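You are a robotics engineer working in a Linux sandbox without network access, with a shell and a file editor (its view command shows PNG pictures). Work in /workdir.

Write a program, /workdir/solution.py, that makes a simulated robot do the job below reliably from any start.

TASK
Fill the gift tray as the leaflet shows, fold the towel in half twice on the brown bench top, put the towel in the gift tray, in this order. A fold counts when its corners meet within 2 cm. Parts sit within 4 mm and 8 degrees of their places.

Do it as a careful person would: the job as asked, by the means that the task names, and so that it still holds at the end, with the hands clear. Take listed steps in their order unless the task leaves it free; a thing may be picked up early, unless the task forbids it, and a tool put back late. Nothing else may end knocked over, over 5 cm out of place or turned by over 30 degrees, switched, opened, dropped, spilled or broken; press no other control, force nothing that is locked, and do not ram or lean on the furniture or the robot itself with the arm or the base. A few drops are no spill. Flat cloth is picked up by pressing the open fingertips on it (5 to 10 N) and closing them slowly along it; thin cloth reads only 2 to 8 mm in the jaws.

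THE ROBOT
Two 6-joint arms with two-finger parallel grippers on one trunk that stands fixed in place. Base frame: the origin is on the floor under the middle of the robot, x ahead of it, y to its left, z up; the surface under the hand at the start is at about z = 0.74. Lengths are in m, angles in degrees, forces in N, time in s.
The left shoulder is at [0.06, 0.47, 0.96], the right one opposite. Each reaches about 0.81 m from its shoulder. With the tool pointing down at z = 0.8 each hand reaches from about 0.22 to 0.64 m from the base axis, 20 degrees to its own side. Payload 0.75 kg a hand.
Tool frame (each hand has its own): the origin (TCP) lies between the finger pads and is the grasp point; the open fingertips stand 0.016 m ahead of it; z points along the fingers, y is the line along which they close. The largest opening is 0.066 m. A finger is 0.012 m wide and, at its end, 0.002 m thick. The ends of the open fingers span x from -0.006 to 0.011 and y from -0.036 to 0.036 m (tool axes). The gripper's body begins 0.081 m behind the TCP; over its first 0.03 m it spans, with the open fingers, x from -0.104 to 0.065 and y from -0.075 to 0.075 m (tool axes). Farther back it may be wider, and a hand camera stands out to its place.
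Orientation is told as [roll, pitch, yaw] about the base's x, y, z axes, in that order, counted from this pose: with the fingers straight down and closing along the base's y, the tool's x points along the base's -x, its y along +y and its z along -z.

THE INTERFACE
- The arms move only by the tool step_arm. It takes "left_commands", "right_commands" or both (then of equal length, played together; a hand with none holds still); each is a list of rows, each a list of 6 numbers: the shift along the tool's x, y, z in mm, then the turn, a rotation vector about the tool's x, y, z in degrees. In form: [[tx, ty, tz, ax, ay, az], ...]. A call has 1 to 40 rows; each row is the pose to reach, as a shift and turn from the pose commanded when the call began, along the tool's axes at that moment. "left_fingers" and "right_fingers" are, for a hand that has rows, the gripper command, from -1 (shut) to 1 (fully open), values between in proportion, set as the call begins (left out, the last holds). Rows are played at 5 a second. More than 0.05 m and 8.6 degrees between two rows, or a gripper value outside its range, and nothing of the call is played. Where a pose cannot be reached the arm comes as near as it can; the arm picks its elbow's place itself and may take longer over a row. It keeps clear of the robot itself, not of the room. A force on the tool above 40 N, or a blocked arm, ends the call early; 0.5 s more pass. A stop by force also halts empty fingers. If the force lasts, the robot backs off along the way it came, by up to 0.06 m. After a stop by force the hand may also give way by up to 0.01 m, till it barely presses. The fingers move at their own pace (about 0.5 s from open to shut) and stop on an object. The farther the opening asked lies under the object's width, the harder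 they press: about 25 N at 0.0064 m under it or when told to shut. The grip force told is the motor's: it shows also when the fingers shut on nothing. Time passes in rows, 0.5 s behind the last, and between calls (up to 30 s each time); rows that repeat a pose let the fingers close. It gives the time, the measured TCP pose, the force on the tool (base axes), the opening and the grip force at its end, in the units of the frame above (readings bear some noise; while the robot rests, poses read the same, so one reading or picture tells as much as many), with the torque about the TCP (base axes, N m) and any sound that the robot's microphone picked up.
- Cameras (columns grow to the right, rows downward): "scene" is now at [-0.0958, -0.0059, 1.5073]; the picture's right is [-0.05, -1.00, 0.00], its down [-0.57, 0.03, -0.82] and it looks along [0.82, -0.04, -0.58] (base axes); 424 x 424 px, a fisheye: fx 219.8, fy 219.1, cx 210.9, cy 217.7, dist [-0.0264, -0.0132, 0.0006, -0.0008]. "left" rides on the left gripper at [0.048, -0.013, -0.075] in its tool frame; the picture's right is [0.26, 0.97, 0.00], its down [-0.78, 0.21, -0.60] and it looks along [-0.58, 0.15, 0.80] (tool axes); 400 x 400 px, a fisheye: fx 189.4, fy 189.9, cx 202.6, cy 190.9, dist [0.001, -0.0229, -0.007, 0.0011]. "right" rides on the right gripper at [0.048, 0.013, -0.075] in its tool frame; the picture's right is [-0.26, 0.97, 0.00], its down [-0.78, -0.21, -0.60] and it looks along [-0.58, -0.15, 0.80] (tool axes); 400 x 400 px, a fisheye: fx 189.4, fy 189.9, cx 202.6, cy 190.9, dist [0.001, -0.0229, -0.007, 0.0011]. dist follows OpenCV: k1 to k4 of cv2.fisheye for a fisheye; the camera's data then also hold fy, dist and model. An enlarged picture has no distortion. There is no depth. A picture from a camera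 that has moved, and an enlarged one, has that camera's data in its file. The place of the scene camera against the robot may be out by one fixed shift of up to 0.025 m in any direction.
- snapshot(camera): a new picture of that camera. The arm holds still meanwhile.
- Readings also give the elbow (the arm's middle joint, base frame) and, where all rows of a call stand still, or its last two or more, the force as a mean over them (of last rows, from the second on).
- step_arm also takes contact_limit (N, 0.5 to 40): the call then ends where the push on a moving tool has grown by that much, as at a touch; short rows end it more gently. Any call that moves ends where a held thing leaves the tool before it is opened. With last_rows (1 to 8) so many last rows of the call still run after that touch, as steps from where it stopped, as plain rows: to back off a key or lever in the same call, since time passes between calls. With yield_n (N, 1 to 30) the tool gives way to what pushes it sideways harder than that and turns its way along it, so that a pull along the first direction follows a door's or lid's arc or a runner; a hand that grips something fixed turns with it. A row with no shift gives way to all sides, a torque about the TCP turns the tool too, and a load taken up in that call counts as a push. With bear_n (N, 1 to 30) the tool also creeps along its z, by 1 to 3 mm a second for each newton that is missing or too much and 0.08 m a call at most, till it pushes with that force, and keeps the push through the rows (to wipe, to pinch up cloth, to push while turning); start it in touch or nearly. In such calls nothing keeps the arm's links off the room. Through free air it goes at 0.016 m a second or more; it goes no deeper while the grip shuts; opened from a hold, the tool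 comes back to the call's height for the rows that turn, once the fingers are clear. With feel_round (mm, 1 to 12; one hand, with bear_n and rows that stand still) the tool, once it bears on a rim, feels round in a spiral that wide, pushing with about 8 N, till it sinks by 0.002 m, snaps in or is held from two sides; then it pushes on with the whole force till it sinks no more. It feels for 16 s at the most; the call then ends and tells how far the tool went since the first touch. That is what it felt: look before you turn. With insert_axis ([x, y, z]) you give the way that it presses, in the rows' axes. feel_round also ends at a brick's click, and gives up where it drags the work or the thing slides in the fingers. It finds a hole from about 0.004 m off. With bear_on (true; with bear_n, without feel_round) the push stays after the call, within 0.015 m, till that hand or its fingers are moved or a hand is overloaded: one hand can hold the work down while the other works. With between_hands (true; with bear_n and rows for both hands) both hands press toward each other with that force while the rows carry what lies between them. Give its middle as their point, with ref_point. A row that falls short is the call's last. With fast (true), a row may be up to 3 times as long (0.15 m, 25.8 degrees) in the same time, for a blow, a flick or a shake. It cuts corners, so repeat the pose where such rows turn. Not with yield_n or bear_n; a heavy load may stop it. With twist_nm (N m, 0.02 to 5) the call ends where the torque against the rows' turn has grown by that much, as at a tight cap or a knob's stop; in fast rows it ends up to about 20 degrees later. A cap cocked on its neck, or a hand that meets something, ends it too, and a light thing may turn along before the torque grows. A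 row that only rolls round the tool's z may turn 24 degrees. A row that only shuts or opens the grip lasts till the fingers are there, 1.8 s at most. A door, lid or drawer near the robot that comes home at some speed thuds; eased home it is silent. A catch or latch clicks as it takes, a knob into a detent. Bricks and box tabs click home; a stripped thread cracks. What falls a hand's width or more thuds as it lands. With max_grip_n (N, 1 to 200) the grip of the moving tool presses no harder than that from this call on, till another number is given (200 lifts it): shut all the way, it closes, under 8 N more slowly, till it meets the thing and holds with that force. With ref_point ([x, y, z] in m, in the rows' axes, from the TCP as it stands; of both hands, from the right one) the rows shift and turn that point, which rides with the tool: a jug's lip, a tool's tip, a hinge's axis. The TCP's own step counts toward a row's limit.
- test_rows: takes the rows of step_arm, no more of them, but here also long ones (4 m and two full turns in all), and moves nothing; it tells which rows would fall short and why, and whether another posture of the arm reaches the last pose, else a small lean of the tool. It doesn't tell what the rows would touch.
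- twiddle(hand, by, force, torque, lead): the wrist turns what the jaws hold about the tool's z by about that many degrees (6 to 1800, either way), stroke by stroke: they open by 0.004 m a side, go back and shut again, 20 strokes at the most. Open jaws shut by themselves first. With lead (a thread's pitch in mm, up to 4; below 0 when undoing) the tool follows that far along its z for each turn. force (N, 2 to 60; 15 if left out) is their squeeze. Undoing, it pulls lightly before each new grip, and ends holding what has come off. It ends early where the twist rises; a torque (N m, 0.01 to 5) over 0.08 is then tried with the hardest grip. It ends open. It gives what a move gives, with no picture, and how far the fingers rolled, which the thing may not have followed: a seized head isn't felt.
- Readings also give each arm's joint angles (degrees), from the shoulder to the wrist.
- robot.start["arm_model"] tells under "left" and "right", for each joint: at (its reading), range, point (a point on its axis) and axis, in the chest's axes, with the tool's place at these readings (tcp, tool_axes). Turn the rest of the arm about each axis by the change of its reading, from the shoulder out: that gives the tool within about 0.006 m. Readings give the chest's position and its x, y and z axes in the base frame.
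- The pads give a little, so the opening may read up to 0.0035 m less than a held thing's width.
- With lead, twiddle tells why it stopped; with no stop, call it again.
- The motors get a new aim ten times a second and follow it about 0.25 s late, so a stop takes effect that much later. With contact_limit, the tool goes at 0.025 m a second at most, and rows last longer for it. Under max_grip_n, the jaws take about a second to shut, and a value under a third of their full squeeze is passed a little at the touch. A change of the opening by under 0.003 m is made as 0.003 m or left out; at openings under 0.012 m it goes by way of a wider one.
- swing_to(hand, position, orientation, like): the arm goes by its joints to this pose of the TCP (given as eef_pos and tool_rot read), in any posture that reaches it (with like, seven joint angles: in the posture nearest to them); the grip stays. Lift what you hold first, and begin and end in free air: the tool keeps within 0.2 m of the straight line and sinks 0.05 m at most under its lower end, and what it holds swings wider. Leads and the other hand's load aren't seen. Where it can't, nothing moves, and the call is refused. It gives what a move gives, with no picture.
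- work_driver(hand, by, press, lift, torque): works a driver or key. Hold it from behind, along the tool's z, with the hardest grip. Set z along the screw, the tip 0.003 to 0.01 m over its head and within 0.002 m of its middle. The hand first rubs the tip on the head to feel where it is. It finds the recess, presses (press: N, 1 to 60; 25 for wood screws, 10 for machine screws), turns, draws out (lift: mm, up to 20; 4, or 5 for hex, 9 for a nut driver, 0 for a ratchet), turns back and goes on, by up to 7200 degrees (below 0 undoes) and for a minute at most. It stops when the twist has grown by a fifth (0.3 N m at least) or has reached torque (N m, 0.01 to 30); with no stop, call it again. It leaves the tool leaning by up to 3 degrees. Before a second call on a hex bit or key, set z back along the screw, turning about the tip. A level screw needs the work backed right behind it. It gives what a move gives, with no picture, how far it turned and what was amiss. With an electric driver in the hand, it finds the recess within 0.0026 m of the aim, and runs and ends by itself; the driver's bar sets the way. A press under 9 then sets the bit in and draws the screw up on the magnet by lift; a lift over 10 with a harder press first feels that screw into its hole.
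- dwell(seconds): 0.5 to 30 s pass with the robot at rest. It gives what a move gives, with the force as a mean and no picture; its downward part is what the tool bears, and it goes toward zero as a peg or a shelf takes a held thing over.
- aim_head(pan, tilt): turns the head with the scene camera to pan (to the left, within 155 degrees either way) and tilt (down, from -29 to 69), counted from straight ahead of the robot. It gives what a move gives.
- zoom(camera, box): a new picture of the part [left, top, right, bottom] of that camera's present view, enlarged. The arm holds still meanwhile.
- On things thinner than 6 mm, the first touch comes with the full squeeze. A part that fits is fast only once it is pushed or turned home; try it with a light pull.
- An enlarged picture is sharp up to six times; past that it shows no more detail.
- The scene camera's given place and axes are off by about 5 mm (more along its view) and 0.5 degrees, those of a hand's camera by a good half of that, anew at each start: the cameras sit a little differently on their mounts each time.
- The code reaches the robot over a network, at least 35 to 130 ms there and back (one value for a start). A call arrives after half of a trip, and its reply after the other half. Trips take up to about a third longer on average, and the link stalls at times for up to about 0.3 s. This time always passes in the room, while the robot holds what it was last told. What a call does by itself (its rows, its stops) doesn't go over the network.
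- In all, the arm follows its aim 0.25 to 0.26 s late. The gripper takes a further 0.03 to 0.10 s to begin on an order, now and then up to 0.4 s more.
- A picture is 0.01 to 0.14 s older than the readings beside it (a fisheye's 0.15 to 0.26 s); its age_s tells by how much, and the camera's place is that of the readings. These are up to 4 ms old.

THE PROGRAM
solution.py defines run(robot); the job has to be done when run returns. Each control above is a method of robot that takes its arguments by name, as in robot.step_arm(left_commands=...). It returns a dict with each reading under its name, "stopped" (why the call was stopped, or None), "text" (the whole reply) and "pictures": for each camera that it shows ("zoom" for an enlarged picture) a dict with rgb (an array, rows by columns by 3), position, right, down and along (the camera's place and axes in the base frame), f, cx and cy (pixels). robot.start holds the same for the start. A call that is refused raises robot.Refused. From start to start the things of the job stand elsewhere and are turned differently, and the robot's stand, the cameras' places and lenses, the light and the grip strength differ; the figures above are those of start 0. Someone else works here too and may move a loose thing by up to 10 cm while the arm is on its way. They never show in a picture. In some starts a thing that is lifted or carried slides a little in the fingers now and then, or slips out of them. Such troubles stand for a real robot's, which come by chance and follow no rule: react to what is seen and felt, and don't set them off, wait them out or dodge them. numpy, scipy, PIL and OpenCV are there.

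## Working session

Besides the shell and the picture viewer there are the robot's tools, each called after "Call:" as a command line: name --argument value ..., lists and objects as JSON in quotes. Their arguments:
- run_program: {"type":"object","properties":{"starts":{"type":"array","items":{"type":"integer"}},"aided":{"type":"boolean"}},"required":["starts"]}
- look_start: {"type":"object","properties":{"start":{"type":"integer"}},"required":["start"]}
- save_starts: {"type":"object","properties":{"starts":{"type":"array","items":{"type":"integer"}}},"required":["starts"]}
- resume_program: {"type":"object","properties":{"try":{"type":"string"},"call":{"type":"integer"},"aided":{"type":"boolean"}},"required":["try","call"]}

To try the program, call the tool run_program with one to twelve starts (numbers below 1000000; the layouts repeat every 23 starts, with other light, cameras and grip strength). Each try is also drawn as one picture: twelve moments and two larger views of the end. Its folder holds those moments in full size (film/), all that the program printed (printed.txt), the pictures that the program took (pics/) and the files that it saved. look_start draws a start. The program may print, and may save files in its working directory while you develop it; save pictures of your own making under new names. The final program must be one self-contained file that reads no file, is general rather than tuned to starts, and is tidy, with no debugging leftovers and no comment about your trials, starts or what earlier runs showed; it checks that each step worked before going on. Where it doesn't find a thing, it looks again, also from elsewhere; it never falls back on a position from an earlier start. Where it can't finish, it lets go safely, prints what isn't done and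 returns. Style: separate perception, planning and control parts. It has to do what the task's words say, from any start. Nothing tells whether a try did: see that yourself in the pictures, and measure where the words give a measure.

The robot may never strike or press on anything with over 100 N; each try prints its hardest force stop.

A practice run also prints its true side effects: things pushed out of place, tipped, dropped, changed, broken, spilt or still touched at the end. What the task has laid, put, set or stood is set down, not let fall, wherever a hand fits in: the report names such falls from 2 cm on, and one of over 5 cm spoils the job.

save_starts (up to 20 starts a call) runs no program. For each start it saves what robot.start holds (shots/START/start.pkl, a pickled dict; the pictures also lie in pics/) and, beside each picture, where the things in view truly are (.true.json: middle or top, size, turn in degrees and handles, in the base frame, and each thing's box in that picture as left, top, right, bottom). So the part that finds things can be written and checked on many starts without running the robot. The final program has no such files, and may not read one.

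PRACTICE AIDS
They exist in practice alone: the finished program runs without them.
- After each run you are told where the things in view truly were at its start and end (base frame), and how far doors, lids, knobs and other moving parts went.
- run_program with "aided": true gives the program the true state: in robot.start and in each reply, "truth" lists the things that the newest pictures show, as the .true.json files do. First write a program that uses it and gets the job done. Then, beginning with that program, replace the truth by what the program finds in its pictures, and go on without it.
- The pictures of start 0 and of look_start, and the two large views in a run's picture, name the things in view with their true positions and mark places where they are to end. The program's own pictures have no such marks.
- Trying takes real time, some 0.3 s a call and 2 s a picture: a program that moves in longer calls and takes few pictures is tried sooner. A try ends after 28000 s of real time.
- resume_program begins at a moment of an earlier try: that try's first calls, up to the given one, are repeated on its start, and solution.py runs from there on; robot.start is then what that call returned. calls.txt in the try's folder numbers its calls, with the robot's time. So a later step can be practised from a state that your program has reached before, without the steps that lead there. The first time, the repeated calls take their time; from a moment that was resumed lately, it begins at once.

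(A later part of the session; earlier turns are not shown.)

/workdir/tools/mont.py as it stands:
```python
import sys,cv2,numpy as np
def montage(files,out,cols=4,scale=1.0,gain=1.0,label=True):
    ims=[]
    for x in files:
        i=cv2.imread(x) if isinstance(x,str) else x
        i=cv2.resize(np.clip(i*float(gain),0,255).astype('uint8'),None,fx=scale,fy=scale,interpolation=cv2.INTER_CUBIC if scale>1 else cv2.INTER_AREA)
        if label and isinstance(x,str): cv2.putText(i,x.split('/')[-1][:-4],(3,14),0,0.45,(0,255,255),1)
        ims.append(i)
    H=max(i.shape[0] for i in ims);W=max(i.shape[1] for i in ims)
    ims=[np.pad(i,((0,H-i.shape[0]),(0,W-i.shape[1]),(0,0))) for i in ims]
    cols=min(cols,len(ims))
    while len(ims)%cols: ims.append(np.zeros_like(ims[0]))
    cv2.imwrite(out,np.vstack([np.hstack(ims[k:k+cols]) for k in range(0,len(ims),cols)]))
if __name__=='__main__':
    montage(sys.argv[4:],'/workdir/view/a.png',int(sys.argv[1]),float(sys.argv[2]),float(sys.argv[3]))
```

```bash
cd /workdir && cat src/30_perception.py src/35_calibration.py
```

```text
# ======================================================================================
# Perception: pictures, colours and model fitting
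# ======================================================================================

BENCH_COLOUR = np.array([1.22, 1.0, 0.78], np.float32)
BENCH_SPOTS = np.array(list(itertools.product(np.arange(0.30, 0.74, 0.01),
                                              np.arange(-0.48, 0.53, 0.01), [BENCH_Z])))

# colour: (hue, its full and its vanishing tolerance, where its saturation begins and is full)
HUES = {"red": (0, 10, 17, 0.30, 0.45), "yellow": (42, 13, 20, 0.46, 0.58),
        "green": (125, 30, 50, 0.15, 0.30), "purple": (270, 14, 22, 0.25, 0.40),
        "orange": (34, 14, 20, 0.52, 0.68), "pink": (312, 20, 28, 0.10, 0.22),
        "blue": (193, 22, 40, 0.12, 0.30), "brown": (28, 12, 20, 0.14, 0.22),
        "cream": (45, 12, 20, 0.18, 0.30)}


def sample(image, points):
    points = np.asarray(points, np.float32)
    return cv2.remap(image, points[..., 0], points[..., 1], cv2.INTER_LINEAR,
                     borderMode=cv2.BORDER_CONSTANT)


def running_mean(profiles, offset):
    """The mean over a short stretch that lies `offset` steps further along each profile."""
    size = abs(offset) + 3
    kernel = np.zeros((1, 2 * size + 1), np.float32)
    kernel[0, size + offset - 2:size + offset + 3] = 0.2
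    return cv2.filter2D(profiles, -1, kernel, borderType=cv2.BORDER_REPLICATE)


def disc(radius):
    return cv2.getStructuringElement(cv2.MORPH_ELLIPSE, (2 * int(radius) + 1,) * 2)


def reported_pose(picture):
    axes = np.array([picture["right"], picture["down"], picture["along"]], float).T
    return frame(picture["position"], Rotation.from_matrix(axes).as_matrix())


class View:
    """A picture with its lens and the believed pose of its camera. The bench has brightness 1."""

    def __init__(self, picture, pose, balance=None):
        self.pose, self.reported = pose, reported_pose(picture)
        self.focal = np.array([picture["f"], picture.get("fy", picture["f"])], float)
        self.centre = np.array([picture["cx"], picture["cy"]], float)
        self.lens = np.array(picture["dist"]) if picture.get("model") == "fisheye" else None
        raw = cv2.GaussianBlur(np.asarray(picture["rgb"], np.float32), (0, 0), 0.7)
        self.size = np.array(raw.shape[1::-1])
        self.open = np.ones(raw.shape[:2], np.float32)
        if self.lens is not None:
            rows, columns = np.indices(raw.shape[:2])
            self.open[np.hypot(columns - self.centre[0], rows - self.centre[1])
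                      > 0.96 * self.focal[0]] = 0.0
        self.balance = self._bench_colour(raw, balance)
        self.rgb = raw * (BENCH_COLOUR / self.balance)
        self.light = cv2.GaussianBlur((np.asarray(picture["rgb"], np.float32)
                                       * (BENCH_COLOUR / self.balance)) ** 2.2, (0, 0), 0.7)
        self._colours = {}

    def _bench_colour(self, raw, known):
        at = self.project(BENCH_SPOTS)[None]
        seen = sample(raw, at)[0][sample(self.open, at)[0] > 0.99]
        r, g, b = (seen + 1.0).T
        seen = seen[(g > 35) & (r > 0.98 * g) & (r < 1.45 * g) & (b > 0.62 * g) & (b < 0.93 * g)]
        if len(seen) > (10 if known is None else 150):
            measured = np.median(seen, axis=0)
            return measured if known is None else known * measured[1] / known[1]
        return BENCH_COLOUR * float(np.median(raw)) if known is None else known

    @property
    def eye(self):
        return self.pose[:3, 3]

    def pixels(self, local):
        """Pixels of points given in the camera's frame; those behind it land far outside."""
        flat, depth = local[..., :2], local[..., 2:]
        if self.lens is None:
            return self.centre + self.focal * flat / np.maximum(depth, 1e-4)
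        radius = np.maximum(np.linalg.norm(flat, axis=-1, keepdims=True), 1e-9)
        angle = np.arctan2(radius, depth)
        bend = 1.0 + np.polyval([*self.lens[::-1], 0.0], np.minimum(angle, 1.2) ** 2)
        return self.centre + self.focal * flat / radius * angle * bend

    def project(self, points):
        return self.pixels(apply(inverse(self.pose), points))

    def rays(self, pixels):
        flat = (np.asarray(pixels, float) - self.centre) / self.focal
        if self.lens is None:
            local = np.concatenate([flat, np.ones_like(flat[..., :1])], -1)
        else:
            bent = angle = np.maximum(np.linalg.norm(flat, axis=-1, keepdims=True), 1e-9)
            for _ in range(6):
                angle = bent / (1.0 + np.polyval([*self.lens[::-1], 0.0], angle ** 2))
            local = np.concatenate([flat / bent * np.sin(angle), np.cos(angle)], -1)
        return unit(local) @ self.pose[:3, :3].T

    def on_level(self, pixels, z):
        """Where the pixels' rays meet the level plane at height z."""
        rays = self.rays(pixels)
        return self.eye + rays * (z - self.eye[2]) / np.minimum(rays[..., 2:], -1e-3)

    def colour(self, name):
        """For each pixel, from 0 to 1, how well it has the named colour."""
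        if name not in self._colours:
            hue, saturation, value = cv2.split(cv2.cvtColor(self.rgb, cv2.COLOR_RGB2HSV))
            if name == "white":
                match = ramp(saturation, 0.27, 0.17) * ramp(value, 0.45, 0.7)
            elif name == "paper":
                match = ramp(saturation, 0.27, 0.17) * ramp(value, 1.5, 2.0)
            elif name == "black":
                match = ramp(value, 0.80, 0.55) * ramp(value * saturation, 0.22, 0.12)
            else:
                middle, near, far, faint, full = HUES[name]
                match = (ramp(np.abs(wrap(hue - middle, 360.0)), far, near)
                         * ramp(saturation, faint, full) * ramp(value, 0.15, 0.3))
            self._colours[name] = match.astype(np.float32)
        return self._colours[name]

    def cover(self, pieces, margin=0):
        """The mask of convex pieces, given as points in the base frame."""
        mask = np.zeros(self.open.shape, np.uint8)
        for piece in pieces:
            local = apply(inverse(self.pose), piece)
            if self.lens is not None and len(piece) < 20:
                local = np.vstack([local, *((a + b) / 2 for a, b in
                                            itertools.combinations(local, 2))])
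            local = local[unit(local)[:, 2] > 0.1]
            if len(local) > 2:
                cv2.fillConvexPoly(mask, cv2.convexHull(np.int32(self.pixels(local) * 4)), 1,
                                   shift=2)
        return (cv2.dilate(mask, disc(margin)) if margin >= 1 else mask) > 0

    def without(self, pieces, angle):
        """This view with the pieces masked out, by a margin of `angle` radians."""
        other = copy.copy(self)
        other.open = self.open * ~self.cover(pieces, angle * self.focal[0])
        return other


@dataclass
class Fit:
    """A model's pose as fitted to pictures."""
    pose: np.ndarray
    values: np.ndarray
    information: np.ndarray
    matched: int
    expected: int

    @property
    def support(self):
        return self.matched / max(self.expected, 1)


def placed(model, pose):
    return [apply(pose, piece) for piece in model.pieces]


def search_pose(view, model, place, spread, seed=0):
    """Coarse alignment by colour: the values for `place` whose patches agree best."""
    rng = np.random.default_rng(seed)
    to_camera = inverse(view.pose)
    middle = np.zeros(len(spread))
    patches = model.patches(apply(inverse(place(middle)), view.eye))
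    maps = {name: cv2.GaussianBlur((view.colour(name) - 0.4) * view.open, (0, 0), 1.2)
            for name, _, _ in patches}
    scatter = np.eye(len(spread))
    for count in (400, 200, 120, 120):
        trials = np.vstack([middle, middle + rng.normal(size=(count, len(spread))) @ scatter])
        poses = np.array([to_camera @ place(trial * spread) for trial in trials])
        score = -0.004 * np.sum(trials ** 2, axis=1)
        total = sum(np.abs(weights).sum() for _, _, weights in patches)
        for name, points, weights in patches:
            local = points @ poses[:, :3, :3].transpose(0, 2, 1) + poses[:, None, :3, 3]
            score = score + 4 * sample(maps[name], view.pixels(local)) @ weights / total
        best = trials[np.argsort(-score)[:max(12, count // 14)]]
        middle = best[0]
        scatter = np.linalg.cholesky(np.cov(best.T) + 0.003 * np.eye(len(spread))).T
    return middle * spread


def match_edges(view, model, pose, reach):
    """Looks across each modelled edge for the real one, up to `reach` pixels away.

    Returns the matched model points, the pixels found, the normals, and how many were in sight.
    """
    edges = model.edges(apply(inverse(pose), view.eye))
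    at, ahead, inside = (view.project(apply(pose, edges.points + 1e-4 * step))
                         for step in (0.0, edges.along, edges.inward))
    normal = unit((ahead - at)[:, ::-1] * [-1.0, 1.0])
    normal *= np.sign(np.sum(normal * (inside - at), axis=1))[:, None]
    seen = sample(view.open, at[None])[0] > 0.99 if len(at) else np.zeros(0, bool)
    if not seen.any():
        return edges.points[seen], at[seen], normal[seen], 0
    edges, at, normal = edges.subset(seen), at[seen], normal[seen]
    steps = np.arange(-reach - 4.0, reach + 4.01, 0.5)
    lines = at[:, None] + steps[:, None] * normal[:, None]
    strength = cv2.GaussianBlur(model.contrast(view, lines, edges.kind).astype(np.float32),
                                (7, 1), 1.2)
    before, here, after = strength[:, :-2], strength[:, 1:-1], strength[:, 2:]
    peak = (here >= before) & (here > after) & (here > 0.02) & (np.abs(steps[1:-1]) <= reach)
    peak &= sample(view.open, lines[:, 1:-1]) > 0.99
    merit = np.sqrt(np.maximum(here, 0.0)) * peak * np.exp(-0.6 * (steps[1:-1] / reach) ** 2)
    found = peak.any(1)
    rows, best = np.flatnonzero(found), np.argmax(merit, axis=1)[found]
    a, b, c = before[rows, best], here[rows, best], after[rows, best]
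    offset = steps[best + 1] + 0.25 * (a - c) / np.minimum(a - 2 * b + c, -1e-9)
    return edges.points[found], at[found] + offset[:, None] * normal[found], normal[found], len(at)


def fit_pose(views, model, place, spread, start=None, reaches=(8, 5, 3, 2.5)):
    """Fits the values of `place` (a function that gives a pose) to the model's edges.

    The values are expected near 0, within `spread`. `reaches` are pixels of a hand's fisheye.
    """
    spread = np.asarray(spread, float)
    values = np.zeros(len(spread)) if start is None else np.array(start, float)
    scales = [min(2.0, np.sqrt(view.focal[0] / 190.0)) for view in views]
    information, errors, expected = np.zeros((len(spread),) * 2), np.zeros(0), 0
    for reach in reaches:
        matches = [match_edges(view, model, place(values), reach * scale)
                   for view, scale in zip(views, scales)]
        expected = sum(match[3] for match in matches)

        def misses(trial):
            pose = place(trial)
            return np.concatenate([
                np.sum((view.project(apply(pose, points)) - pixels) * normals, axis=1) / scale
                for view, scale, (points, pixels, normals, _) in zip(views, scales, matches)])

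        errors = misses(values)
        slopes = np.array([(misses(values + step) - errors) / 1e-3
                           for step in np.diag(spread) * 1e-3]).T
        change = np.zeros(len(spread))
        for softness in (reach / 2, reach / 3, reach / 4, reach / 5, reach / 5):
            weights = 1.0 / (1.0 + ((errors + slopes @ change) / softness) ** 2) / (1 + softness) ** 2
            information = slopes.T @ (slopes * weights[:, None])
            change = -np.linalg.solve(information + np.eye(len(spread)),
                                      slopes.T @ (weights * errors) + values / spread)
        values = values + change * spread
        errors = errors + slopes @ change
    return Fit(place(values), values, information / np.outer(spread, spread),
               int(np.sum(np.abs(errors) < 0.9)), expected)


def shows_colour(view, part, pose):
    """Whether the view has the part's colour where the part would be at this pose."""
    cover = view.cover(placed(part, pose)) & (view.open > 0)
    return cover.sum() > 20 and view.colour(part.colour)[cover].mean() > 0.3


def blobs(view, colour):
    """The patches of a colour as (area, middle pixel), largest first."""
    mask = np.uint8(view.colour(colour) * view.open > 0.5)
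    mask = cv2.morphologyEx(cv2.morphologyEx(mask, cv2.MORPH_CLOSE, disc(1)),
                            cv2.MORPH_OPEN, disc(1 + view.focal[0] // 500))
    _, _, stats, middles = cv2.connectedComponentsWithStats(mask)
    return sorted(zip(stats[1:, cv2.CC_STAT_AREA], middles[1:]), key=lambda blob: -blob[0])


def standing_at(pose):
    """A `place` that slides and turns a pose on the bench."""
    return lambda v: nudged(pose, [v[0], v[1], 0.0, 0.0, 0.0, v[2]])


def swaying(pose, eye):
    """A `place` that moves a pose as an error of the camera at `eye` would."""
    relative = shifted(pose, -eye)
    return lambda v: frame(eye + v[:3], rotation(v[3:])) @ relative


def spot_bench_edge(view):
    """The x from which on the bench top is in sight: floor and stand are darker."""
    xs = np.arange(0.15, 0.34, 0.004)
    grid = np.array([[(x, y, BENCH_Z) for y in np.arange(-0.4, 0.4, 0.02)] for x in xs])
    brightness = np.median(sample(view.rgb[..., 0], view.project(grid)), axis=1)
    return float(xs[np.argmax(np.gradient(brightness))])


def spot_tray(view):
    """The tray's rough pose from its colours, or None."""
    patches = blobs(view, "red")
    if not patches:
        return None
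    middle = view.on_level(patches[0][1], BENCH_Z + 0.02) * [1.0, 1.0, 0.0] + BENCH_Z * UP
    best = None
    for yaw in np.radians(np.arange(0, 360, 45)):
        place = standing_at(frame(middle - 0.02 * heading(yaw), about_z(yaw)))
        spread = np.array([0.025, 0.025, 0.3])
        fit = fit_pose([view], TRAY, place, spread, search_pose(view, TRAY, place, spread), (4, 3))
        if best is None or fit.matched > best.matched:
            best = fit
    return best.pose


def sight_tray(views, guess, shift, turn):
    """Fits the tray freely, for a camera that may be off by `shift` and `turn`; or None."""
    place = swaying(guess, views[0].eye)
    spread = np.repeat([shift, turn], 3)
    fit = fit_pose(views, TRAY, place, spread, reaches=(6, 4, 3, 2.5, 2.5))
    for seed in range(4):
        if fit.support > 0.82:
            break
        other = fit_pose(views, TRAY, place, spread,
                         search_pose(views[0], TRAY, place, spread, seed), (10, 8, 6, 4, 3, 2.5, 2.5))
        fit = max(fit, other, key=lambda each: each.matched)
    return fit if fit.support > 0.66 and fit.matched > 50 else None


def spot_leaflet(view):
    """The pose of the leaflet's sheet, or None."""
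    spread = np.array([0.05, 0.08, 0.12])
    fits = []
    for y in np.arange(-0.45, 0.2, 0.15):
        place = standing_at(frame([0.72, y, BENCH_Z], about_y(LEAFLET.LEAN)))
        fits.append(fit_pose([view], LEAFLET, place, spread,
                             search_pose(view, LEAFLET, place, spread), (6, 4, 3)))
    best = max(fits, key=lambda fit: fit.matched)
    return best.pose if best.support > 0.4 else None


def column_scores(view, part, spots):
    """How much the view looks as if the part stood at each spot, whatever its turn."""
    ahead = unit((spots - view.eye) * [1.0, 1.0, 0.0])
    axes = np.stack([ahead, np.cross(UP, ahead), np.broadcast_to(UP, ahead.shape)], 1)
    heights = np.linspace(0.08, 0.95, 5) * part.height
    core, beyond = 0.5 * part.half.min(), part.radius + 0.006
    inside = [(0.0, side * core, z) for z in heights for side in (-1, 1)]
    outside = [(0.0, side * beyond, z) for z in heights[::2] for side in (-1, 1)]
    outside += [(beyond, 0.0, part.height), (-beyond, 0.0, 0.0)] * 2
    colour = view.colour(part.colour) * view.open
    scores = np.zeros(len(spots))
    for at in range(0, len(spots), 20000):
        some = slice(at, at + 20000)
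        seen = sample(colour, view.project(spots[some, None] + np.array(inside + outside)
                                           @ axes[some]))
        scores[some] = seen[:, :len(inside)].mean(1) - seen[:, len(inside):].mean(1)
    return scores


def fit_standing(view, part, guess, turns=(0.0,)):
    """Fits a part that stands on the bench near `guess`, trying these turns."""
    spread = [0.01, 0.01, 1e-6 if part.round else 0.5]
    fits = [fit_pose([view], part, standing_at(guess), spread, [0.0, 0.0, turn], (5, 4, 3, 2.5, 2.5))
            for turn in (turns[:1] if part.round else turns)]
    return max(fits, key=lambda fit: fit.support)


def spot_standing(view, part, spots):
    """The best fit of a part standing at one of the spots, or None."""
    scores = column_scores(view, part, spots)
    best = None
    for _ in range(3):
        top = np.argmax(scores)
        if scores[top] < 0.3 or best is not None and best.support > 0.7:
            break
        fit = fit_standing(view, part, frame(spots[top]), np.radians(np.arange(-75, 90, 30)))
        if best is None or fit.support > best.support:
            best = fit
        scores[np.linalg.norm(spots - spots[top], axis=1) < 0.02] = 0.0
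    return best if best is not None and best.support > 0.4 and best.matched > 20 else None


# ======================================================================================
# Perception: where the arms and cameras truly are
# ======================================================================================

class Calibration:
    """The errors of both arms and all cameras, found from their views of the tray."""

    # joint offsets, shift of the arm's base, shift and turn of its camera
    ARM_SPREAD = np.r_[np.radians([1.5, 1.0, 1.0, 3.0, 3.0, 3.0]), [0.006] * 3,
                       [0.003, 0.003, 0.004], np.radians([0.3] * 3)]
    SCENE_SPREAD = np.r_[[0.015] * 3, np.radians([0.5] * 3)]
    SPREADS = {"left": ARM_SPREAD, "right": ARM_SPREAD, "scene": SCENE_SPREAD,
               "tray": np.array([0.05, 0.05, 0.2])}
    VIEW_ERROR = np.r_[[0.0007] * 3, np.radians([0.15] * 3)]
    POSTURES = np.radians([[0, 20, 100, 0, 60, 0], [50, 40, 70, 0, 60, 50]])

    def __init__(self, mounts):
        self.mounts = mounts
        self.errors = {name: np.zeros(len(spread)) for name, spread in self.SPREADS.items()}
        self.sightings = []
        self.tray_guess = None

    def tool(self, hand, joints):
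        """The true tool pose at these joint readings."""
        error = self.errors[hand]
        return shifted(CHAINS[hand].forward(joints + error[:6]), error[6:9])

    def joints(self, hand, tool):
        """The joint readings at this true tool pose."""
        error = self.errors[hand]
        return CHAINS[hand].backward(shifted(tool, -error[6:9])) - error[:6]

    def mount(self, hand):
        return nudged(self.mounts[hand], self.errors[hand][9:])

    def camera(self, name, reported):
        """The true pose of a camera whose pose is reported so."""
        if name == "scene":
            return nudged(reported, self.errors[name])
        joints = CHAINS[name].backward(reported @ inverse(self.mounts[name]))
        return self.tool(name, joints) @ self.mount(name)

    @property
    def tray(self):
        return standing_at(self.tray_guess)(self.errors["tray"])

    def restart(self, tray_guess):
        self.sightings, self.tray_guess = [], tray_guess
        self.errors["tray"] = np.zeros(3)

    def add(self, camera, view, fit):
        """Takes in a free fit of the tray (see sight_tray) to a camera's view."""
        doubt = 4 * np.linalg.inv(fit.information + np.eye(6)) + np.diag(self.VIEW_ERROR ** 2)
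        self.sightings.append((camera, view.reported, inverse(fit.pose) @ view.pose,
                               np.linalg.inv(np.linalg.cholesky(doubt))))
        names = ["tray", *{sighting[0]: None for sighting in self.sightings}]
        spread = np.concatenate([self.SPREADS[name] for name in names])
        cuts = np.cumsum([len(self.SPREADS[name]) for name in names])[:-1]

        def misses(scaled):
            self.errors.update(zip(names, np.split(scaled * spread, cuts)))
            seen = [weight @ difference(self.camera(name, reported), self.tray @ relative)
                    for name, reported, relative, weight in self.sightings]
            tips = [(self.tool(hand, q) - CHAINS[hand].forward(q))[:3, 3] / 0.007
                    for hand in HANDS if hand in names for q in self.POSTURES]
            return np.concatenate([scaled, *tips, *(miss / (1 + miss @ miss / 40) ** 0.25
                                                    for miss in seen)])

        start = np.concatenate([self.errors[name] for name in names]) / spread
        misses(least_squares(misses, start, max_nfev=6).x)
```

```bash
cd /workdir && cat runs/025_start2/notes.txt && tail -5 runs/025_start2/calls.txt && ls runs/025_start2/pics | tail -5 && cat tools/mkres.py tools/seq.py tools/dev.py tools/logs.py
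```

```text
[5 398s] at [(19, 0.0029, [240, 152, 511]), (22, 0.0025, [298, -68, 509])]
[6 406s] at [(20, 0.0029, [522, 219, 224]), (18, 0.0025, [584, 6, 228])]
[7 406s] LOOK apex [[290, 224, 3], [343, -27, 3], [584, 2, 236], [520, 216, 232]] top 0.976 open 0.54
[8 410s] at [(31, 0.0029, [396, 224, 99]), (18, 0.0025, [443, 9, 95])]
[9 410s] LOOK 0.1 [[290, 224, 3], [343, -27, 3], [448, 5, 103], [395, 221, 106]] top 0.846 open 0.55
[10 413s] at [(34, 0.0029, [340, 214, 38]), (18, 0.0025, [387, -3, 35])]
[11 413s] LOOK 0.04 [[290, 224, 3], [343, -27, 3], [393, -7, 43], [339, 211, 46]] top 0.786 open 0.52
[12 415s] at [(27, 0.0029, [308, 208, 9]), (20, 0.0025, [359, -8, 11])]
[13 415s] LOOK 0.009 [[281, 220, 3], [339, -32, 3], [365, -12, 20], [307, 206, 16]] top 0.764 open 0.51
[15 422s] LOOK open [[284, 218, 3], [338, -32, 3], [358, -17, 21], [301, 209, 28]] top 0.768 open 0.51
[16 424s] [array([277.3, 223.3, 746.7]), array([341.9, -33.6, 747.7])]
[17 424s] LOOK out [[270, 206, 3], [327, -45, 3], [340, -39, 20], [268, 207, 9]] top 0.76 open 0.52
[19 425s] LOOK up [[268, 204, 3], [328, -45, 3], [329, -42, 14], [267, 203, 15]] top 0.755 open 0.52
[19 425s] GAPS fold 1 c2-c1 [  60. -249.    0.] c3-c4 [  62. -245.   -1.] c1-c4 [  1.   1. -12.] c2-c3 [ -1.  -3. -11.]
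[21 429s]   sink 0.04 [-2.9 -1.8 -0.9 -3.6  0.6 -6.9]
[22 431s]   sink 0.022 [-1.2 -1.1 -1.7  1.   3.7 -1.5]
[23 433s]   sink 0.01 [-0.5 -1.6 -0.4 -3.4  0.3  0.3]
[24 435s] [276.7 194.7 745. ]
[25 435s] LOOK pressed [[269, 204, 1], [328, -45, 3], [329, -42, 14], [267, 202, 8]] top 0.754 open 0.52
[28 440s]   sink 0.04 [ 3.8  0.7  2.8  7.6 -5.7 -1. ]
[29 442s]   sink 0.022 [ 0.5 -0.5  1.   3.1 -6.4  0.4]
[30 444s]   sink 0.01 [-0.  -0.6 -0.7  0.9 -3.3  2. ]
[31 446s] [336.2 -31.3 746.1]
[32 446s] LOOK pressed [[269, 205, 3], [328, -43, 1], [329, -40, 3], [266, 204, 14]] top 0.754 open 0.52
[35 456s] LOOK fold 1 [[269, 205, 3], [328, -43, 3], [329, -40, 14], [266, 204, 14]] top 0.754 open 0.52
[35 456s] GAPS fold 1 c2-c1 [  59. -248.    0.] c3-c4 [  63. -244.    0.] c1-c4 [  3.   1. -11.] c2-c3 [ -1.  -3. -11.]
[35 456s] real 102.2237 cpu 0.8822
246 445.9 s step_arm
247 446.0 s zoom
248 447.7 s step_arm
249 455.6 s step_arm
250 455.7 s zoom
282_zoom.png
290_zoom.json
290_zoom.png
293_zoom.json
293_zoom.png
# mkres.py run:call ... -> src/98_resume.py with the program's state at these calls
import sys,pickle,base64,zlib
exec(open('/workdir/tools/dev.py').read())
S={}
for a in sys.argv[1:]:
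    run,call=a.split(':'); L=pickle.load(open(f'/workdir/runs/{run}/log.pkl','rb'))
    base=L[0][2].get('base')
    i=int(call)-(base['call'] if base else 0); r={}
    for e in L[:i+1]: r.update(e[2])
    mounts=base['mounts'] if base else {h:inverse(read_pose(L[0][2],h))@reported_pose(L[0][2]['pictures'][h]) for h in HANDS}
    if base: bal=base['balances']
    else: R=Replay(run); bal=R.bal
    S[(r['time_s'],tuple(r['left_eef_pos']))]=dict(errors=r['errors'],room=r['room'],mounts=mounts,balances=bal,call=int(call),command=r.get('command'),extra=r.get('extra'))
open('/workdir/src/98_resume.py','w').write('\n\nimport base64, pickle\nRESUME = pickle.loads(base64.b64decode(%r))\n'%base64.b64encode(pickle.dumps(S)).decode())
print(list(S))
# seq.py run cam cols scale [first last]: montage of a run's pictures
import sys; sys.path.insert(0,'/workdir/tools')
from logs import *
run,cam,cols,size=sys.argv[1],sys.argv[2],int(sys.argv[3]),int(sys.argv[4])
sel=[int(x) for x in sys.argv[5].split(',')] if len(sys.argv)>5 and ',' in sys.argv[5] else None
a,b=(int(sys.argv[5]),int(sys.argv[6])) if len(sys.argv)>6 else (0,9999)
ims=[]
for p in pics(run):
    kind='zoom' if p['name']=='zoom' else 'snap'
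    if (sel and p['i'] in sel) or (not sel and a<=p['i']<=b and p['i']>4*(a==0) and (cam=='all' or cam==kind or cam==p['cam'] or cam=='hands' and p['cam']!='scene')):
        im=p['pic']['rgb'][...,::-1].astype(np.float32); im=np.clip(im*min(3,105/np.median(im[100:300,100:300])),0,255).astype(np.uint8)
        im=cv2.resize(im,(size,size*im.shape[0]//im.shape[1]),interpolation=cv2.INTER_AREA if size<im.shape[1] else cv2.INTER_CUBIC); cv2.putText(im,str(p['i']),(3,16),0,0.6,(0,255,255),2); ims.append(im)
montage(ims,'/workdir/view/a.png',cols)
import glob,sys,pickle,time,json
sys.path.insert(0,'/workdir/tools')
exec(''.join(open(f).read() for f in sorted(glob.glob('/workdir/src/*.py'))))
del print
def note(*a): print("    ",*[round(float(x),4) if isinstance(x,(float,np.floating)) else x for x in a])
from logs import pics
from mont import montage
np.set_printoptions(precision=1,suppress=True,linewidth=170)
NAMED={p.name:p for p in (*PARTS,LEAFLET)}; NAMED['tray']=TRAY
def true_pose(truth,name):
    for t in truth:
        if t['name']==name and 'centre' in t: return frame(t['centre'][:2]+[t['foot_top_z'][0]],about_z(np.radians(t['yaw'])))
def show(view,k=1.0,gain=110):
    im=np.clip(view.rgb[...,::-1]*gain*(0.5+0.5*view.open[...,None]),0,255).astype(np.uint8); return cv2.resize(im,None,fx=k,fy=k,interpolation=cv2.INTER_CUBIC)
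def dot(im,u,k,col,r=14):
    if np.all(np.abs(u)<3000): cv2.circle(im,tuple((((np.asarray(u)+.5)*k-.5)*16).astype(int)),r,col,-1,cv2.LINE_AA,4)
def draw(view,items,k=1.0,im=None):
    if im is None: im=show(view,k)
    for model,pose in items:
        e=model.edges(apply(inverse(pose),view.eye)); sc=min(2,np.sqrt(view.focal[0]/190))
        for u in view.project(apply(pose,e.points)): dot(im,u,k,(255,0,255))
        P,px,n,_=match_edges(view,model,pose,2.5*sc); u=view.project(apply(pose,P)) if len(P) else []
        for a,b,c in zip(u,px,n):
            dot(im,a,k,(0,255,0) if abs((a-b)@c)<.9*sc else (255,255,0))
    return im
class Replay:
    """Rebuilds the program's state at a picture of a logged run."""
    def __init__(s,run):
        s.P=pics(run); s.start={**s.P[0]['state'],'pictures':{p['cam']:p['pic'] for p in s.P[:3]}}; s.Refused=Exception; s.place=Workplace(s)
        s.bal={}
        for p in s.P[3:]:
            if p['name']=='snapshot' and p['cam'] not in s.bal: s.at(p['i']); s.bal[p['cam']]=s.place.eyes.balances[p['cam']]=s.view.balance
    def at(s,i):
        p=s.p=[p for p in s.P if p['i']==i][0]; pl=s.place
        pl.calibration.errors=p['errors']; pl.arms.readings=p['state']; pl.room.poses={NAMED[k]:v for k,v in p['room'].items() if k in NAMED}
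        s.view=pl.eyes._view(p['cam'],p['pic']); s.truth={t['name']:t for t in p['truth'] or []}
        return s.view
    def true(s,part):
        t=s.truth[getattr(part,'name','gift tray')]; return frame(np.array(t['centre'])-part.middle,about_z(np.radians(t['yaw'])))
import pickle,sys,glob,numpy as np
sys.path.insert(0,'/workdir/tools')
from mont import montage
import cv2
def unpack(p): return p if p['rgb'].ndim==3 else {**p,'rgb':cv2.imdecode(p['rgb'],1)}
def pics(run):
    out=[]; last=None
    for i,(n,k,r) in enumerate(pickle.load(open(f'/workdir/runs/{run}/log.pkl','rb'))):
        if 'left_eef_pos' in r: last=r
        for c,p in r.get('pictures',{}).items(): out.append(dict(i=i,name=n,cam=k.get('camera',c),pic=unpack(p),errors=r.get('errors'),room=r.get('room'),state=last,truth=r.get('truth')))
    return out
```

```bash
cd /workdir && sed -n 1,140p src/20_models.py
```

```text
# ======================================================================================
# Models: the robot and the things of the job
# ======================================================================================

HANDS = ("left", "right")
SIDE = {"left": 1.0, "right": -1.0}
FULL_OPENING = 0.066


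class Chain:
    """Kinematics of one arm: waist, shoulder, elbow and a spherical wrist (radians)."""

    UPPER, FORE, HAND = 0.3059, 0.3, 0.1997
    UPPER_RISE = np.arctan2(0.3, 0.06)
    MOUNT = np.array([[0.0, 0.0, 1.0], [0.0, 1.0, 0.0], [-1.0, 0.0, 0.0]])
    LIMITS = np.radians([[-170, 170], [-100, 67], [22, 160], [-120, 120], [10, 122], [-168, 168]])

    def __init__(self, hand):
        self.sign = -SIDE[hand]
        self.shoulder = np.array([0.06, 0.47 * SIDE[hand], 0.96])

    def links(self, q):
        """Elbow, wrist and tool pose at these joint angles."""
        waist = about_z(self.sign * q[0])
        elbow = self.shoulder + self.UPPER * (waist @ about_y(q[1] - self.UPPER_RISE))[:, 0]
        axes = waist @ about_y(q[1] + q[2] - np.pi / 2)
        wrist = elbow + self.FORE * axes[:, 0]
        axes = axes @ about_x(self.sign * q[3]) @ about_y(q[4]) @ about_x(self.sign * q[5])
        return elbow, wrist, frame(wrist + self.HAND * axes[:, 0], axes @ self.MOUNT)

    def forward(self, q):
        return self.links(q)[2]

    def backward(self, pose):
        """Joint angles for a tool pose; the arm stretches toward one that is too far."""
        wrist = pose[:3, 3] - self.HAND * pose[:3, 2] - self.shoulder
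        span = min(np.linalg.norm(wrist), self.UPPER + self.FORE - 1e-6)
        azimuth, rise = bearing(wrist), np.arctan2(wrist[2], np.hypot(wrist[0], wrist[1]))
        excess = self.UPPER ** 2 - self.FORE ** 2
        upper = rise + np.arccos(min(1.0, (span ** 2 + excess) / (2 * self.UPPER * span)))
        fore = rise - np.arccos(min(1.0, (span ** 2 - excess) / (2 * self.FORE * span)))
        turn = (about_z(azimuth) @ about_y(-fore)).T @ pose[:3, :3] @ self.MOUNT.T
        return np.array([self.sign * azimuth, self.UPPER_RISE - upper,
                         np.pi / 2 - self.UPPER_RISE + upper - fore,
                         self.sign * np.arctan2(turn[1, 0], -turn[2, 0]),
                         np.arccos(np.clip(turn[0, 0], -1.0, 1.0)),
                         self.sign * np.arctan2(turn[0, 1], turn[0, 2])])

    def margin(self, q):
        """How far the joints stay from their limits; below 0 the posture is out of reach."""
        return float(min((q - self.LIMITS[:, 0]).min(), (self.LIMITS[:, 1] - q).min()))

    def limited(self, q):
        return np.clip(q, self.LIMITS[:, 0] + 0.05, self.LIMITS[:, 1] - 0.05)


CHAINS = {hand: Chain(hand) for hand in HANDS}

# One finger as (tool x, distance outward from the jaw's face, tool z) in mm: blade and root.
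FINGER = [np.array(piece) / 1000 for piece in (
    [(10, 0, 16), (-4, 0, 18), (10, 3, 16), (-4, 3, 18), (-27, 5, -55), (-27, 12, -55),
     (20, 4, -42), (22, 27, -42), (0, 28, -55)],
    [(26, 5, -44), (28, 31, -42), (26, 5, -60), (28, 33, -60), (-27, 5, -55), (-27, 30, -55),
     (-14, 3, -74), (-14, 34, -74), (14, 3, -74), (14, 34, -74)])]


# The gripper's rail, its bracket and its camera.
BODY = [box_corners([-0.040, -0.077, -0.125], [0.040, 0.077, -0.078]),
        box_corners([-0.106, -0.030, -0.160], [-0.040, 0.030, -0.081]),
        box_corners([0.035, -0.030, -0.110], [0.065, 0.030, -0.070])]
WRIST_RADIUS = 0.045


def finger_pieces(opening):
    """Convex pieces of both fingers in the tool frame."""
    return [(piece + [0.0, opening / 2, 0.0]) * [1.0, side, 1.0]
            for side in (-1.0, 1.0) for piece in FINGER]


def scattered(piece, spacing):
    """Points about `spacing` apart that fill a convex piece, its corners among them."""
    points = np.vstack([piece, *(between(a, b, 1 + int(np.linalg.norm(a - b) / spacing))
                                 for a, b in itertools.combinations(piece, 2))])
    return points[np.unique(np.round(points / spacing), axis=0, return_index=True)[1]]


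@functools.cache
def gripper_points(opening):
    """Points on the gripper in the tool frame."""
    return np.vstack([*(scattered(piece, 0.007) for piece in finger_pieces(opening)),
                      *(scattered(piece, 0.013) for piece in BODY)])


def arm_pieces(hand, joints, opening):
    """Convex pieces that together cover an arm, in the base frame."""
    chain = CHAINS[hand]
    elbow, wrist, tool = chain.links(joints)
    knob = WRIST_RADIUS * np.vstack([np.eye(3), -np.eye(3)])
    spine = [chain.shoulder - 0.2 * UP, chain.shoulder, elbow, wrist, apply(tool, [0.0, 0.0, -0.13])]
    return [apply(tool, piece) for piece in finger_pieces(opening) + BODY] + [
        np.vstack([a + knob, b + knob]) for a, b in itertools.pairwise(spine)]


@dataclass
class Edges:
    """Points on a model's edges, each with its direction and the side that it bounds."""
    points: np.ndarray
    along: np.ndarray
    inward: np.ndarray
    kind: np.ndarray

    def subset(self, keep):
        return Edges(self.points[keep], self.along[keep], self.inward[keep], self.kind[keep])


class Part:
    """A part of the gift set. Its frame lies in the middle of its foot, z along its height."""

    OUTLINE, CREASE = range(2)

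    def __init__(self, name, colour, pocket, grips, *, profile=None, size=None):
        self.name, self.colour, self.pocket, self.grips = name, colour, pocket, grips
        self.round = profile is not None
        if self.round:
            self.profile = [np.array(piece) / 1000 for piece in profile]
            self.pieces = [np.vstack([radius * circle(40) + z * UP for z, radius in piece])
                           for piece in self.profile]
        else:
            self.pieces = [box_corners([-size[0] / 2, -size[1] / 2, 0.0],
                                       [size[0] / 2, size[1] / 2, size[2]])]
        self.cloud = np.vstack(self.pieces)
        self.half = self.cloud[:, :2].max(0)
        self.height = self.cloud[:, 2].max()
        self.radius = np.linalg.norm(self.cloud[:, :2], axis=1).max()
        self.middle = UP * self.height / 2
        self.bounds = box_corners(self.cloud.min(0), self.cloud.max(0))

    def edges(self, eye, spacing=0.002):
```

```bash
cd /workdir && sed -n 200,391p src/20_models.py; python3 tools/seq.py 025_start2 all 3 400 7,13,19,35,32,25 
```

```text
# which it can be gripped. Profiles are (z, radius) in mm.
PARTS = (
    Part("shampoo bar box", "green", -0.0654, (0.056, 0.065), size=(0.054, 0.025, 0.070)),
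    Part("hair mask jar", "white", -0.1217, (0.049,),
         profile=[[(0, 23.5), (2, 25), (48, 25), (50, 23.5)]]),
    Part("hair tie box", "purple", 0.0290, (0.064, 0.075), size=(0.042, 0.020, 0.080)),
    Part("hair oil bottle", "orange", -0.0177, (0.055, 0.086),
         profile=[[(0, 14.5), (2, 16), (62, 16), (71, 9)], [(71, 10.5), (90, 10.5), (91, 9.5)]]),
    Part("hair mist bottle", "black", 0.0748, (0.072, 0.092),
         profile=[[(0, 11), (2, 12), (70, 12), (97, 11.5), (98, 10.5)]]),
    Part("conditioner bottle", "pink", 0.1267, (0.077, 0.111),
         profile=[[(0, 18.5), (2, 20), (86, 20), (96, 11)], [(96, 13), (117, 13), (118, 12)]]),
)


class NearPart:
    """A part seen from close by: it mirrors what is round it, and a box shows its creases."""

    def __init__(self, part):
        self.part, self.patches = part, part.patches
        self.contrast = functools.partial(part.contrast, trust=0.4)

    def edges(self, eye):
        part = self.part
        found = [dataclasses.astuple(part.edges(eye))]
        for axis, end in itertools.product((0, 1, 2), (-1, 1)) if not part.round else ():
            size, offset = np.r_[part.half, part.height / 2], eye - part.middle
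            first, second = np.roll(np.eye(3), -axis, axis=0)[1:]
            for side in (-1, 1):
                if min(end * offset @ first - size @ first, side * offset @ second - size @ second) > 0.008:
                    middle = part.middle + (end * first + side * second) * size
                    way = np.eye(3)[axis]
                    points = between(middle - way * size, middle + way * size, int(size[axis] / 0.0015))
                    found.append((points, *(np.broadcast_to(v, points.shape) for v in (way, -end * first)),
                                  np.full(len(points), part.CREASE)))
        return Edges(*map(np.concatenate, zip(*found)))


class UpperPart:
    """What stands out of the tray of a part in its pocket."""

    def __init__(self, part):
        self.part, self.contrast = part, functools.partial(part.contrast, trust=0.4)

    def edges(self, eye):
        edges = self.part.edges(eye)
        return edges.subset(edges.points[:, 2] > 0.038)


class Leaflet(Part):
    """The leaflet's front sheet, which leans back on the far side of the bench."""

    LEAN = np.radians(20.0)

    def __init__(self):
        super().__init__("leaflet", "paper", None, (), size=(0.002, 0.42, 0.295))

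    def edges(self, eye, spacing=0.01):
        return super().edges(eye, spacing)

    def patches(self, eye):
        edges = self.edges(eye, 0.025)
        points = np.vstack([edges.points + edges.inward * step for step in (0.01, 0.04, -0.02)])
        return [(self.colour, points, np.repeat([1.0, 0.6, -0.6], len(edges.points)))]

    def distance(self, points):
        return super().distance(np.concatenate([np.minimum(points[..., :1], 0.0),
                                                points[..., 1:]], -1))


LEAFLET = Leaflet()


class Tray:
    """The gift tray. Its frame lies in the middle of its foot; the row of pockets is at -x."""

    HALF = np.array([0.125, 0.160])
    INNER = HALF - 0.004
    HEIGHT, FLOOR = 0.040, 0.004
    ROW_X, ROW_FRONT, ROW_TOP, POCKET_TOP = -0.088, -0.055, 0.0262, 0.0282
    PLAY = 0.0026
    BAY = np.array([(ROW_FRONT + INNER[0]) / 2, 0.0, FLOOR])
    TOP, FOOT, SHELL, RIM = range(4)

    def __init__(self):
        self.pieces = [box_corners([*-self.HALF, 0.0], [*self.HALF, self.HEIGHT])]
        self.middle, self.bounds = UP * self.HEIGHT / 2, self.pieces[0]
        self._lines = []
        for part in PARTS:
            self._add_pocket(part)
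        self._add_row()
        self._add_walls()
        *fields, self._faces = map(np.concatenate, zip(*self._lines))
        self._edges = Edges(*fields)

    def seat(self, part):
        """The pose of a part in its pocket."""
        return frame([self.ROW_X, part.pocket, self.FLOOR])

    def _add(self, points, along, inward, kind, face=UP):
        self._lines.append((points, *(np.broadcast_to(v, points.shape) for v in (along, inward)),
                            np.full(len(points), kind), np.broadcast_to(face, points.shape)))

    def _add_line(self, start, end, spacing, inward, kind, face=UP):
        way = np.subtract(end, start)
        self._add(between(start, end, int(np.linalg.norm(way) / spacing)), unit(way),
                  inward, kind, face)

    def _add_pocket(self, part):
        centre = np.array([self.ROW_X, part.pocket, self.POCKET_TOP])
        if part.round:
            out = circle(40)
            self._add(centre + (part.radius + self.PLAY) * out, np.cross(UP, out), out, self.TOP)
            return
        for axis, sign in itertools.product((0, 1), (-1, 1)):
            out, way = sign * np.eye(3)[axis], np.eye(3)[1 - axis] * part.half[1 - axis]
            middle = centre + out * (part.half[axis] + self.PLAY)
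            self._add_line(middle - way, middle + way, 0.003, out, self.TOP)

    def _add_row(self):
        x, y, _ = np.eye(3)
        back, end = -self.INNER[0], self.INNER[1]
        for low, high, raised in ((-152, -92, False), (-84, -47, True), (-39, 2, False),
                                  (10, 48, True), (56, 152, False)):
            z = self.POCKET_TOP if raised else self.ROW_TOP
            for at, inward, face in ((self.ROW_FRONT, -x, UP), (back, x, x)):
                self._add_line((at, low / 1000, z), (at, high / 1000, z), 0.004,
                               inward, self.TOP, face)
        for sign in (-1, 1):
            self._add_line((back + 0.003, sign * end, self.ROW_TOP),
                           (self.ROW_FRONT - 0.003, sign * end, self.ROW_TOP), 0.005,
                           -sign * y, self.TOP, -sign * y)

    def _add_walls(self):
        for axis, sign in itertools.product((0, 1), (-1, 1)):
            out, way = sign * np.eye(3)[axis], np.eye(3)[1 - axis] * (self.INNER[1 - axis] - 0.002)
            outer, inner, top = out * self.HALF[axis], out * self.INNER[axis], UP * self.HEIGHT
            for middle, inward, kind, face in ((outer + top, -out, self.SHELL, -out),
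                                               (outer, UP, self.FOOT, out),
                                               (inner + top, out, self.RIM, -out)):
                self._add_line(middle - way, middle + way, 0.006, inward, kind, face)

    def _over_walls(self, points, eye):
        """Which points the walls leave in sight of `eye`."""
        sight = eye - points
        rise = (self.HEIGHT - points[:, 2]) / np.maximum(sight[:, 2], 1e-6)
        crossing = np.abs(points + sight * rise[:, None])[:, :2]
        within = np.all(np.abs(points[:, :2]) < self.HALF - 0.001, axis=1)
        return ~within | np.all(crossing < self.INNER + 0.0005, axis=1) | (rise < 1e-6)

    def edges(self, eye):
        facing = np.sum(unit(eye - self._edges.points) * self._faces, axis=1) > 0.08
        return self._edges.subset(facing & self._over_walls(self._edges.points, eye))

    def patches(self, eye):
        def grid(xs, ys, z):
            points = np.array(list(itertools.product(xs, ys, [z])))
            return points[self._over_walls(points, eye)]

        span = np.linspace(-0.148, 0.148, 16)
        row = grid([-0.114, -0.088, -0.062], span, self.ROW_TOP)
        bay = grid(np.linspace(-0.025, 0.11, 5), span[::2], self.HEIGHT / 2)
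        shell = self.edges(eye)
        shell = shell.subset(np.isin(shell.kind, (self.SHELL, self.FOOT)))
        shell = shell.subset(slice(None, None, 3))
        inside, outside = (shell.points + step * shell.inward for step in (0.005, -0.012))
        return [("yellow", np.vstack([row, bay]), np.repeat([2.0, -1.0], [len(row), len(bay)])),
                ("red", np.vstack([bay, inside, outside]),
                 np.repeat([1.0, 1.0, -1.5], [len(bay), len(inside), len(outside)]))]

    def contrast(self, view, lines, kind):
        r, g, b = np.moveaxis(sample(view.light, lines), 2, 0)
        kind = kind[:, None]
        signal = np.select([kind == self.TOP, kind == self.SHELL], [g, 0.4 * r - 1.6 * g], 0.5 * r)
        signal = signal / (0.3 + np.mean(0.3 * r + g, axis=1, keepdims=True))
        signal = np.where(kind == self.FOOT, 2 * r / (r + 3 * g + 0.02), signal)
        own = np.where(kind == self.TOP, sample(view.colour("cream"), lines),
                       sample(view.colour("red"), lines))
        return 2 * np.gradient(signal, axis=1) * ramp(running_mean(own, 3), 0.1, 0.5)

    def distance(self, points):
        """Distance of points (in the tray's frame) from its walls, floor and row of pockets."""
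        flat = np.abs(points[..., :2])
        outside = slab_distance(np.concatenate([flat - self.HALF,
                                                points[..., 2:] - self.HEIGHT], -1))
        walls = np.maximum(outside, (self.INNER - flat).min(-1))
        row = slab_distance(np.stack([points[..., 0] - self.ROW_FRONT,
                                      points[..., 2] - self.POCKET_TOP], -1))
        return np.minimum(walls, np.maximum(outside, np.minimum(row, points[..., 2] - self.FLOOR)))


TRAY = Tray()
```

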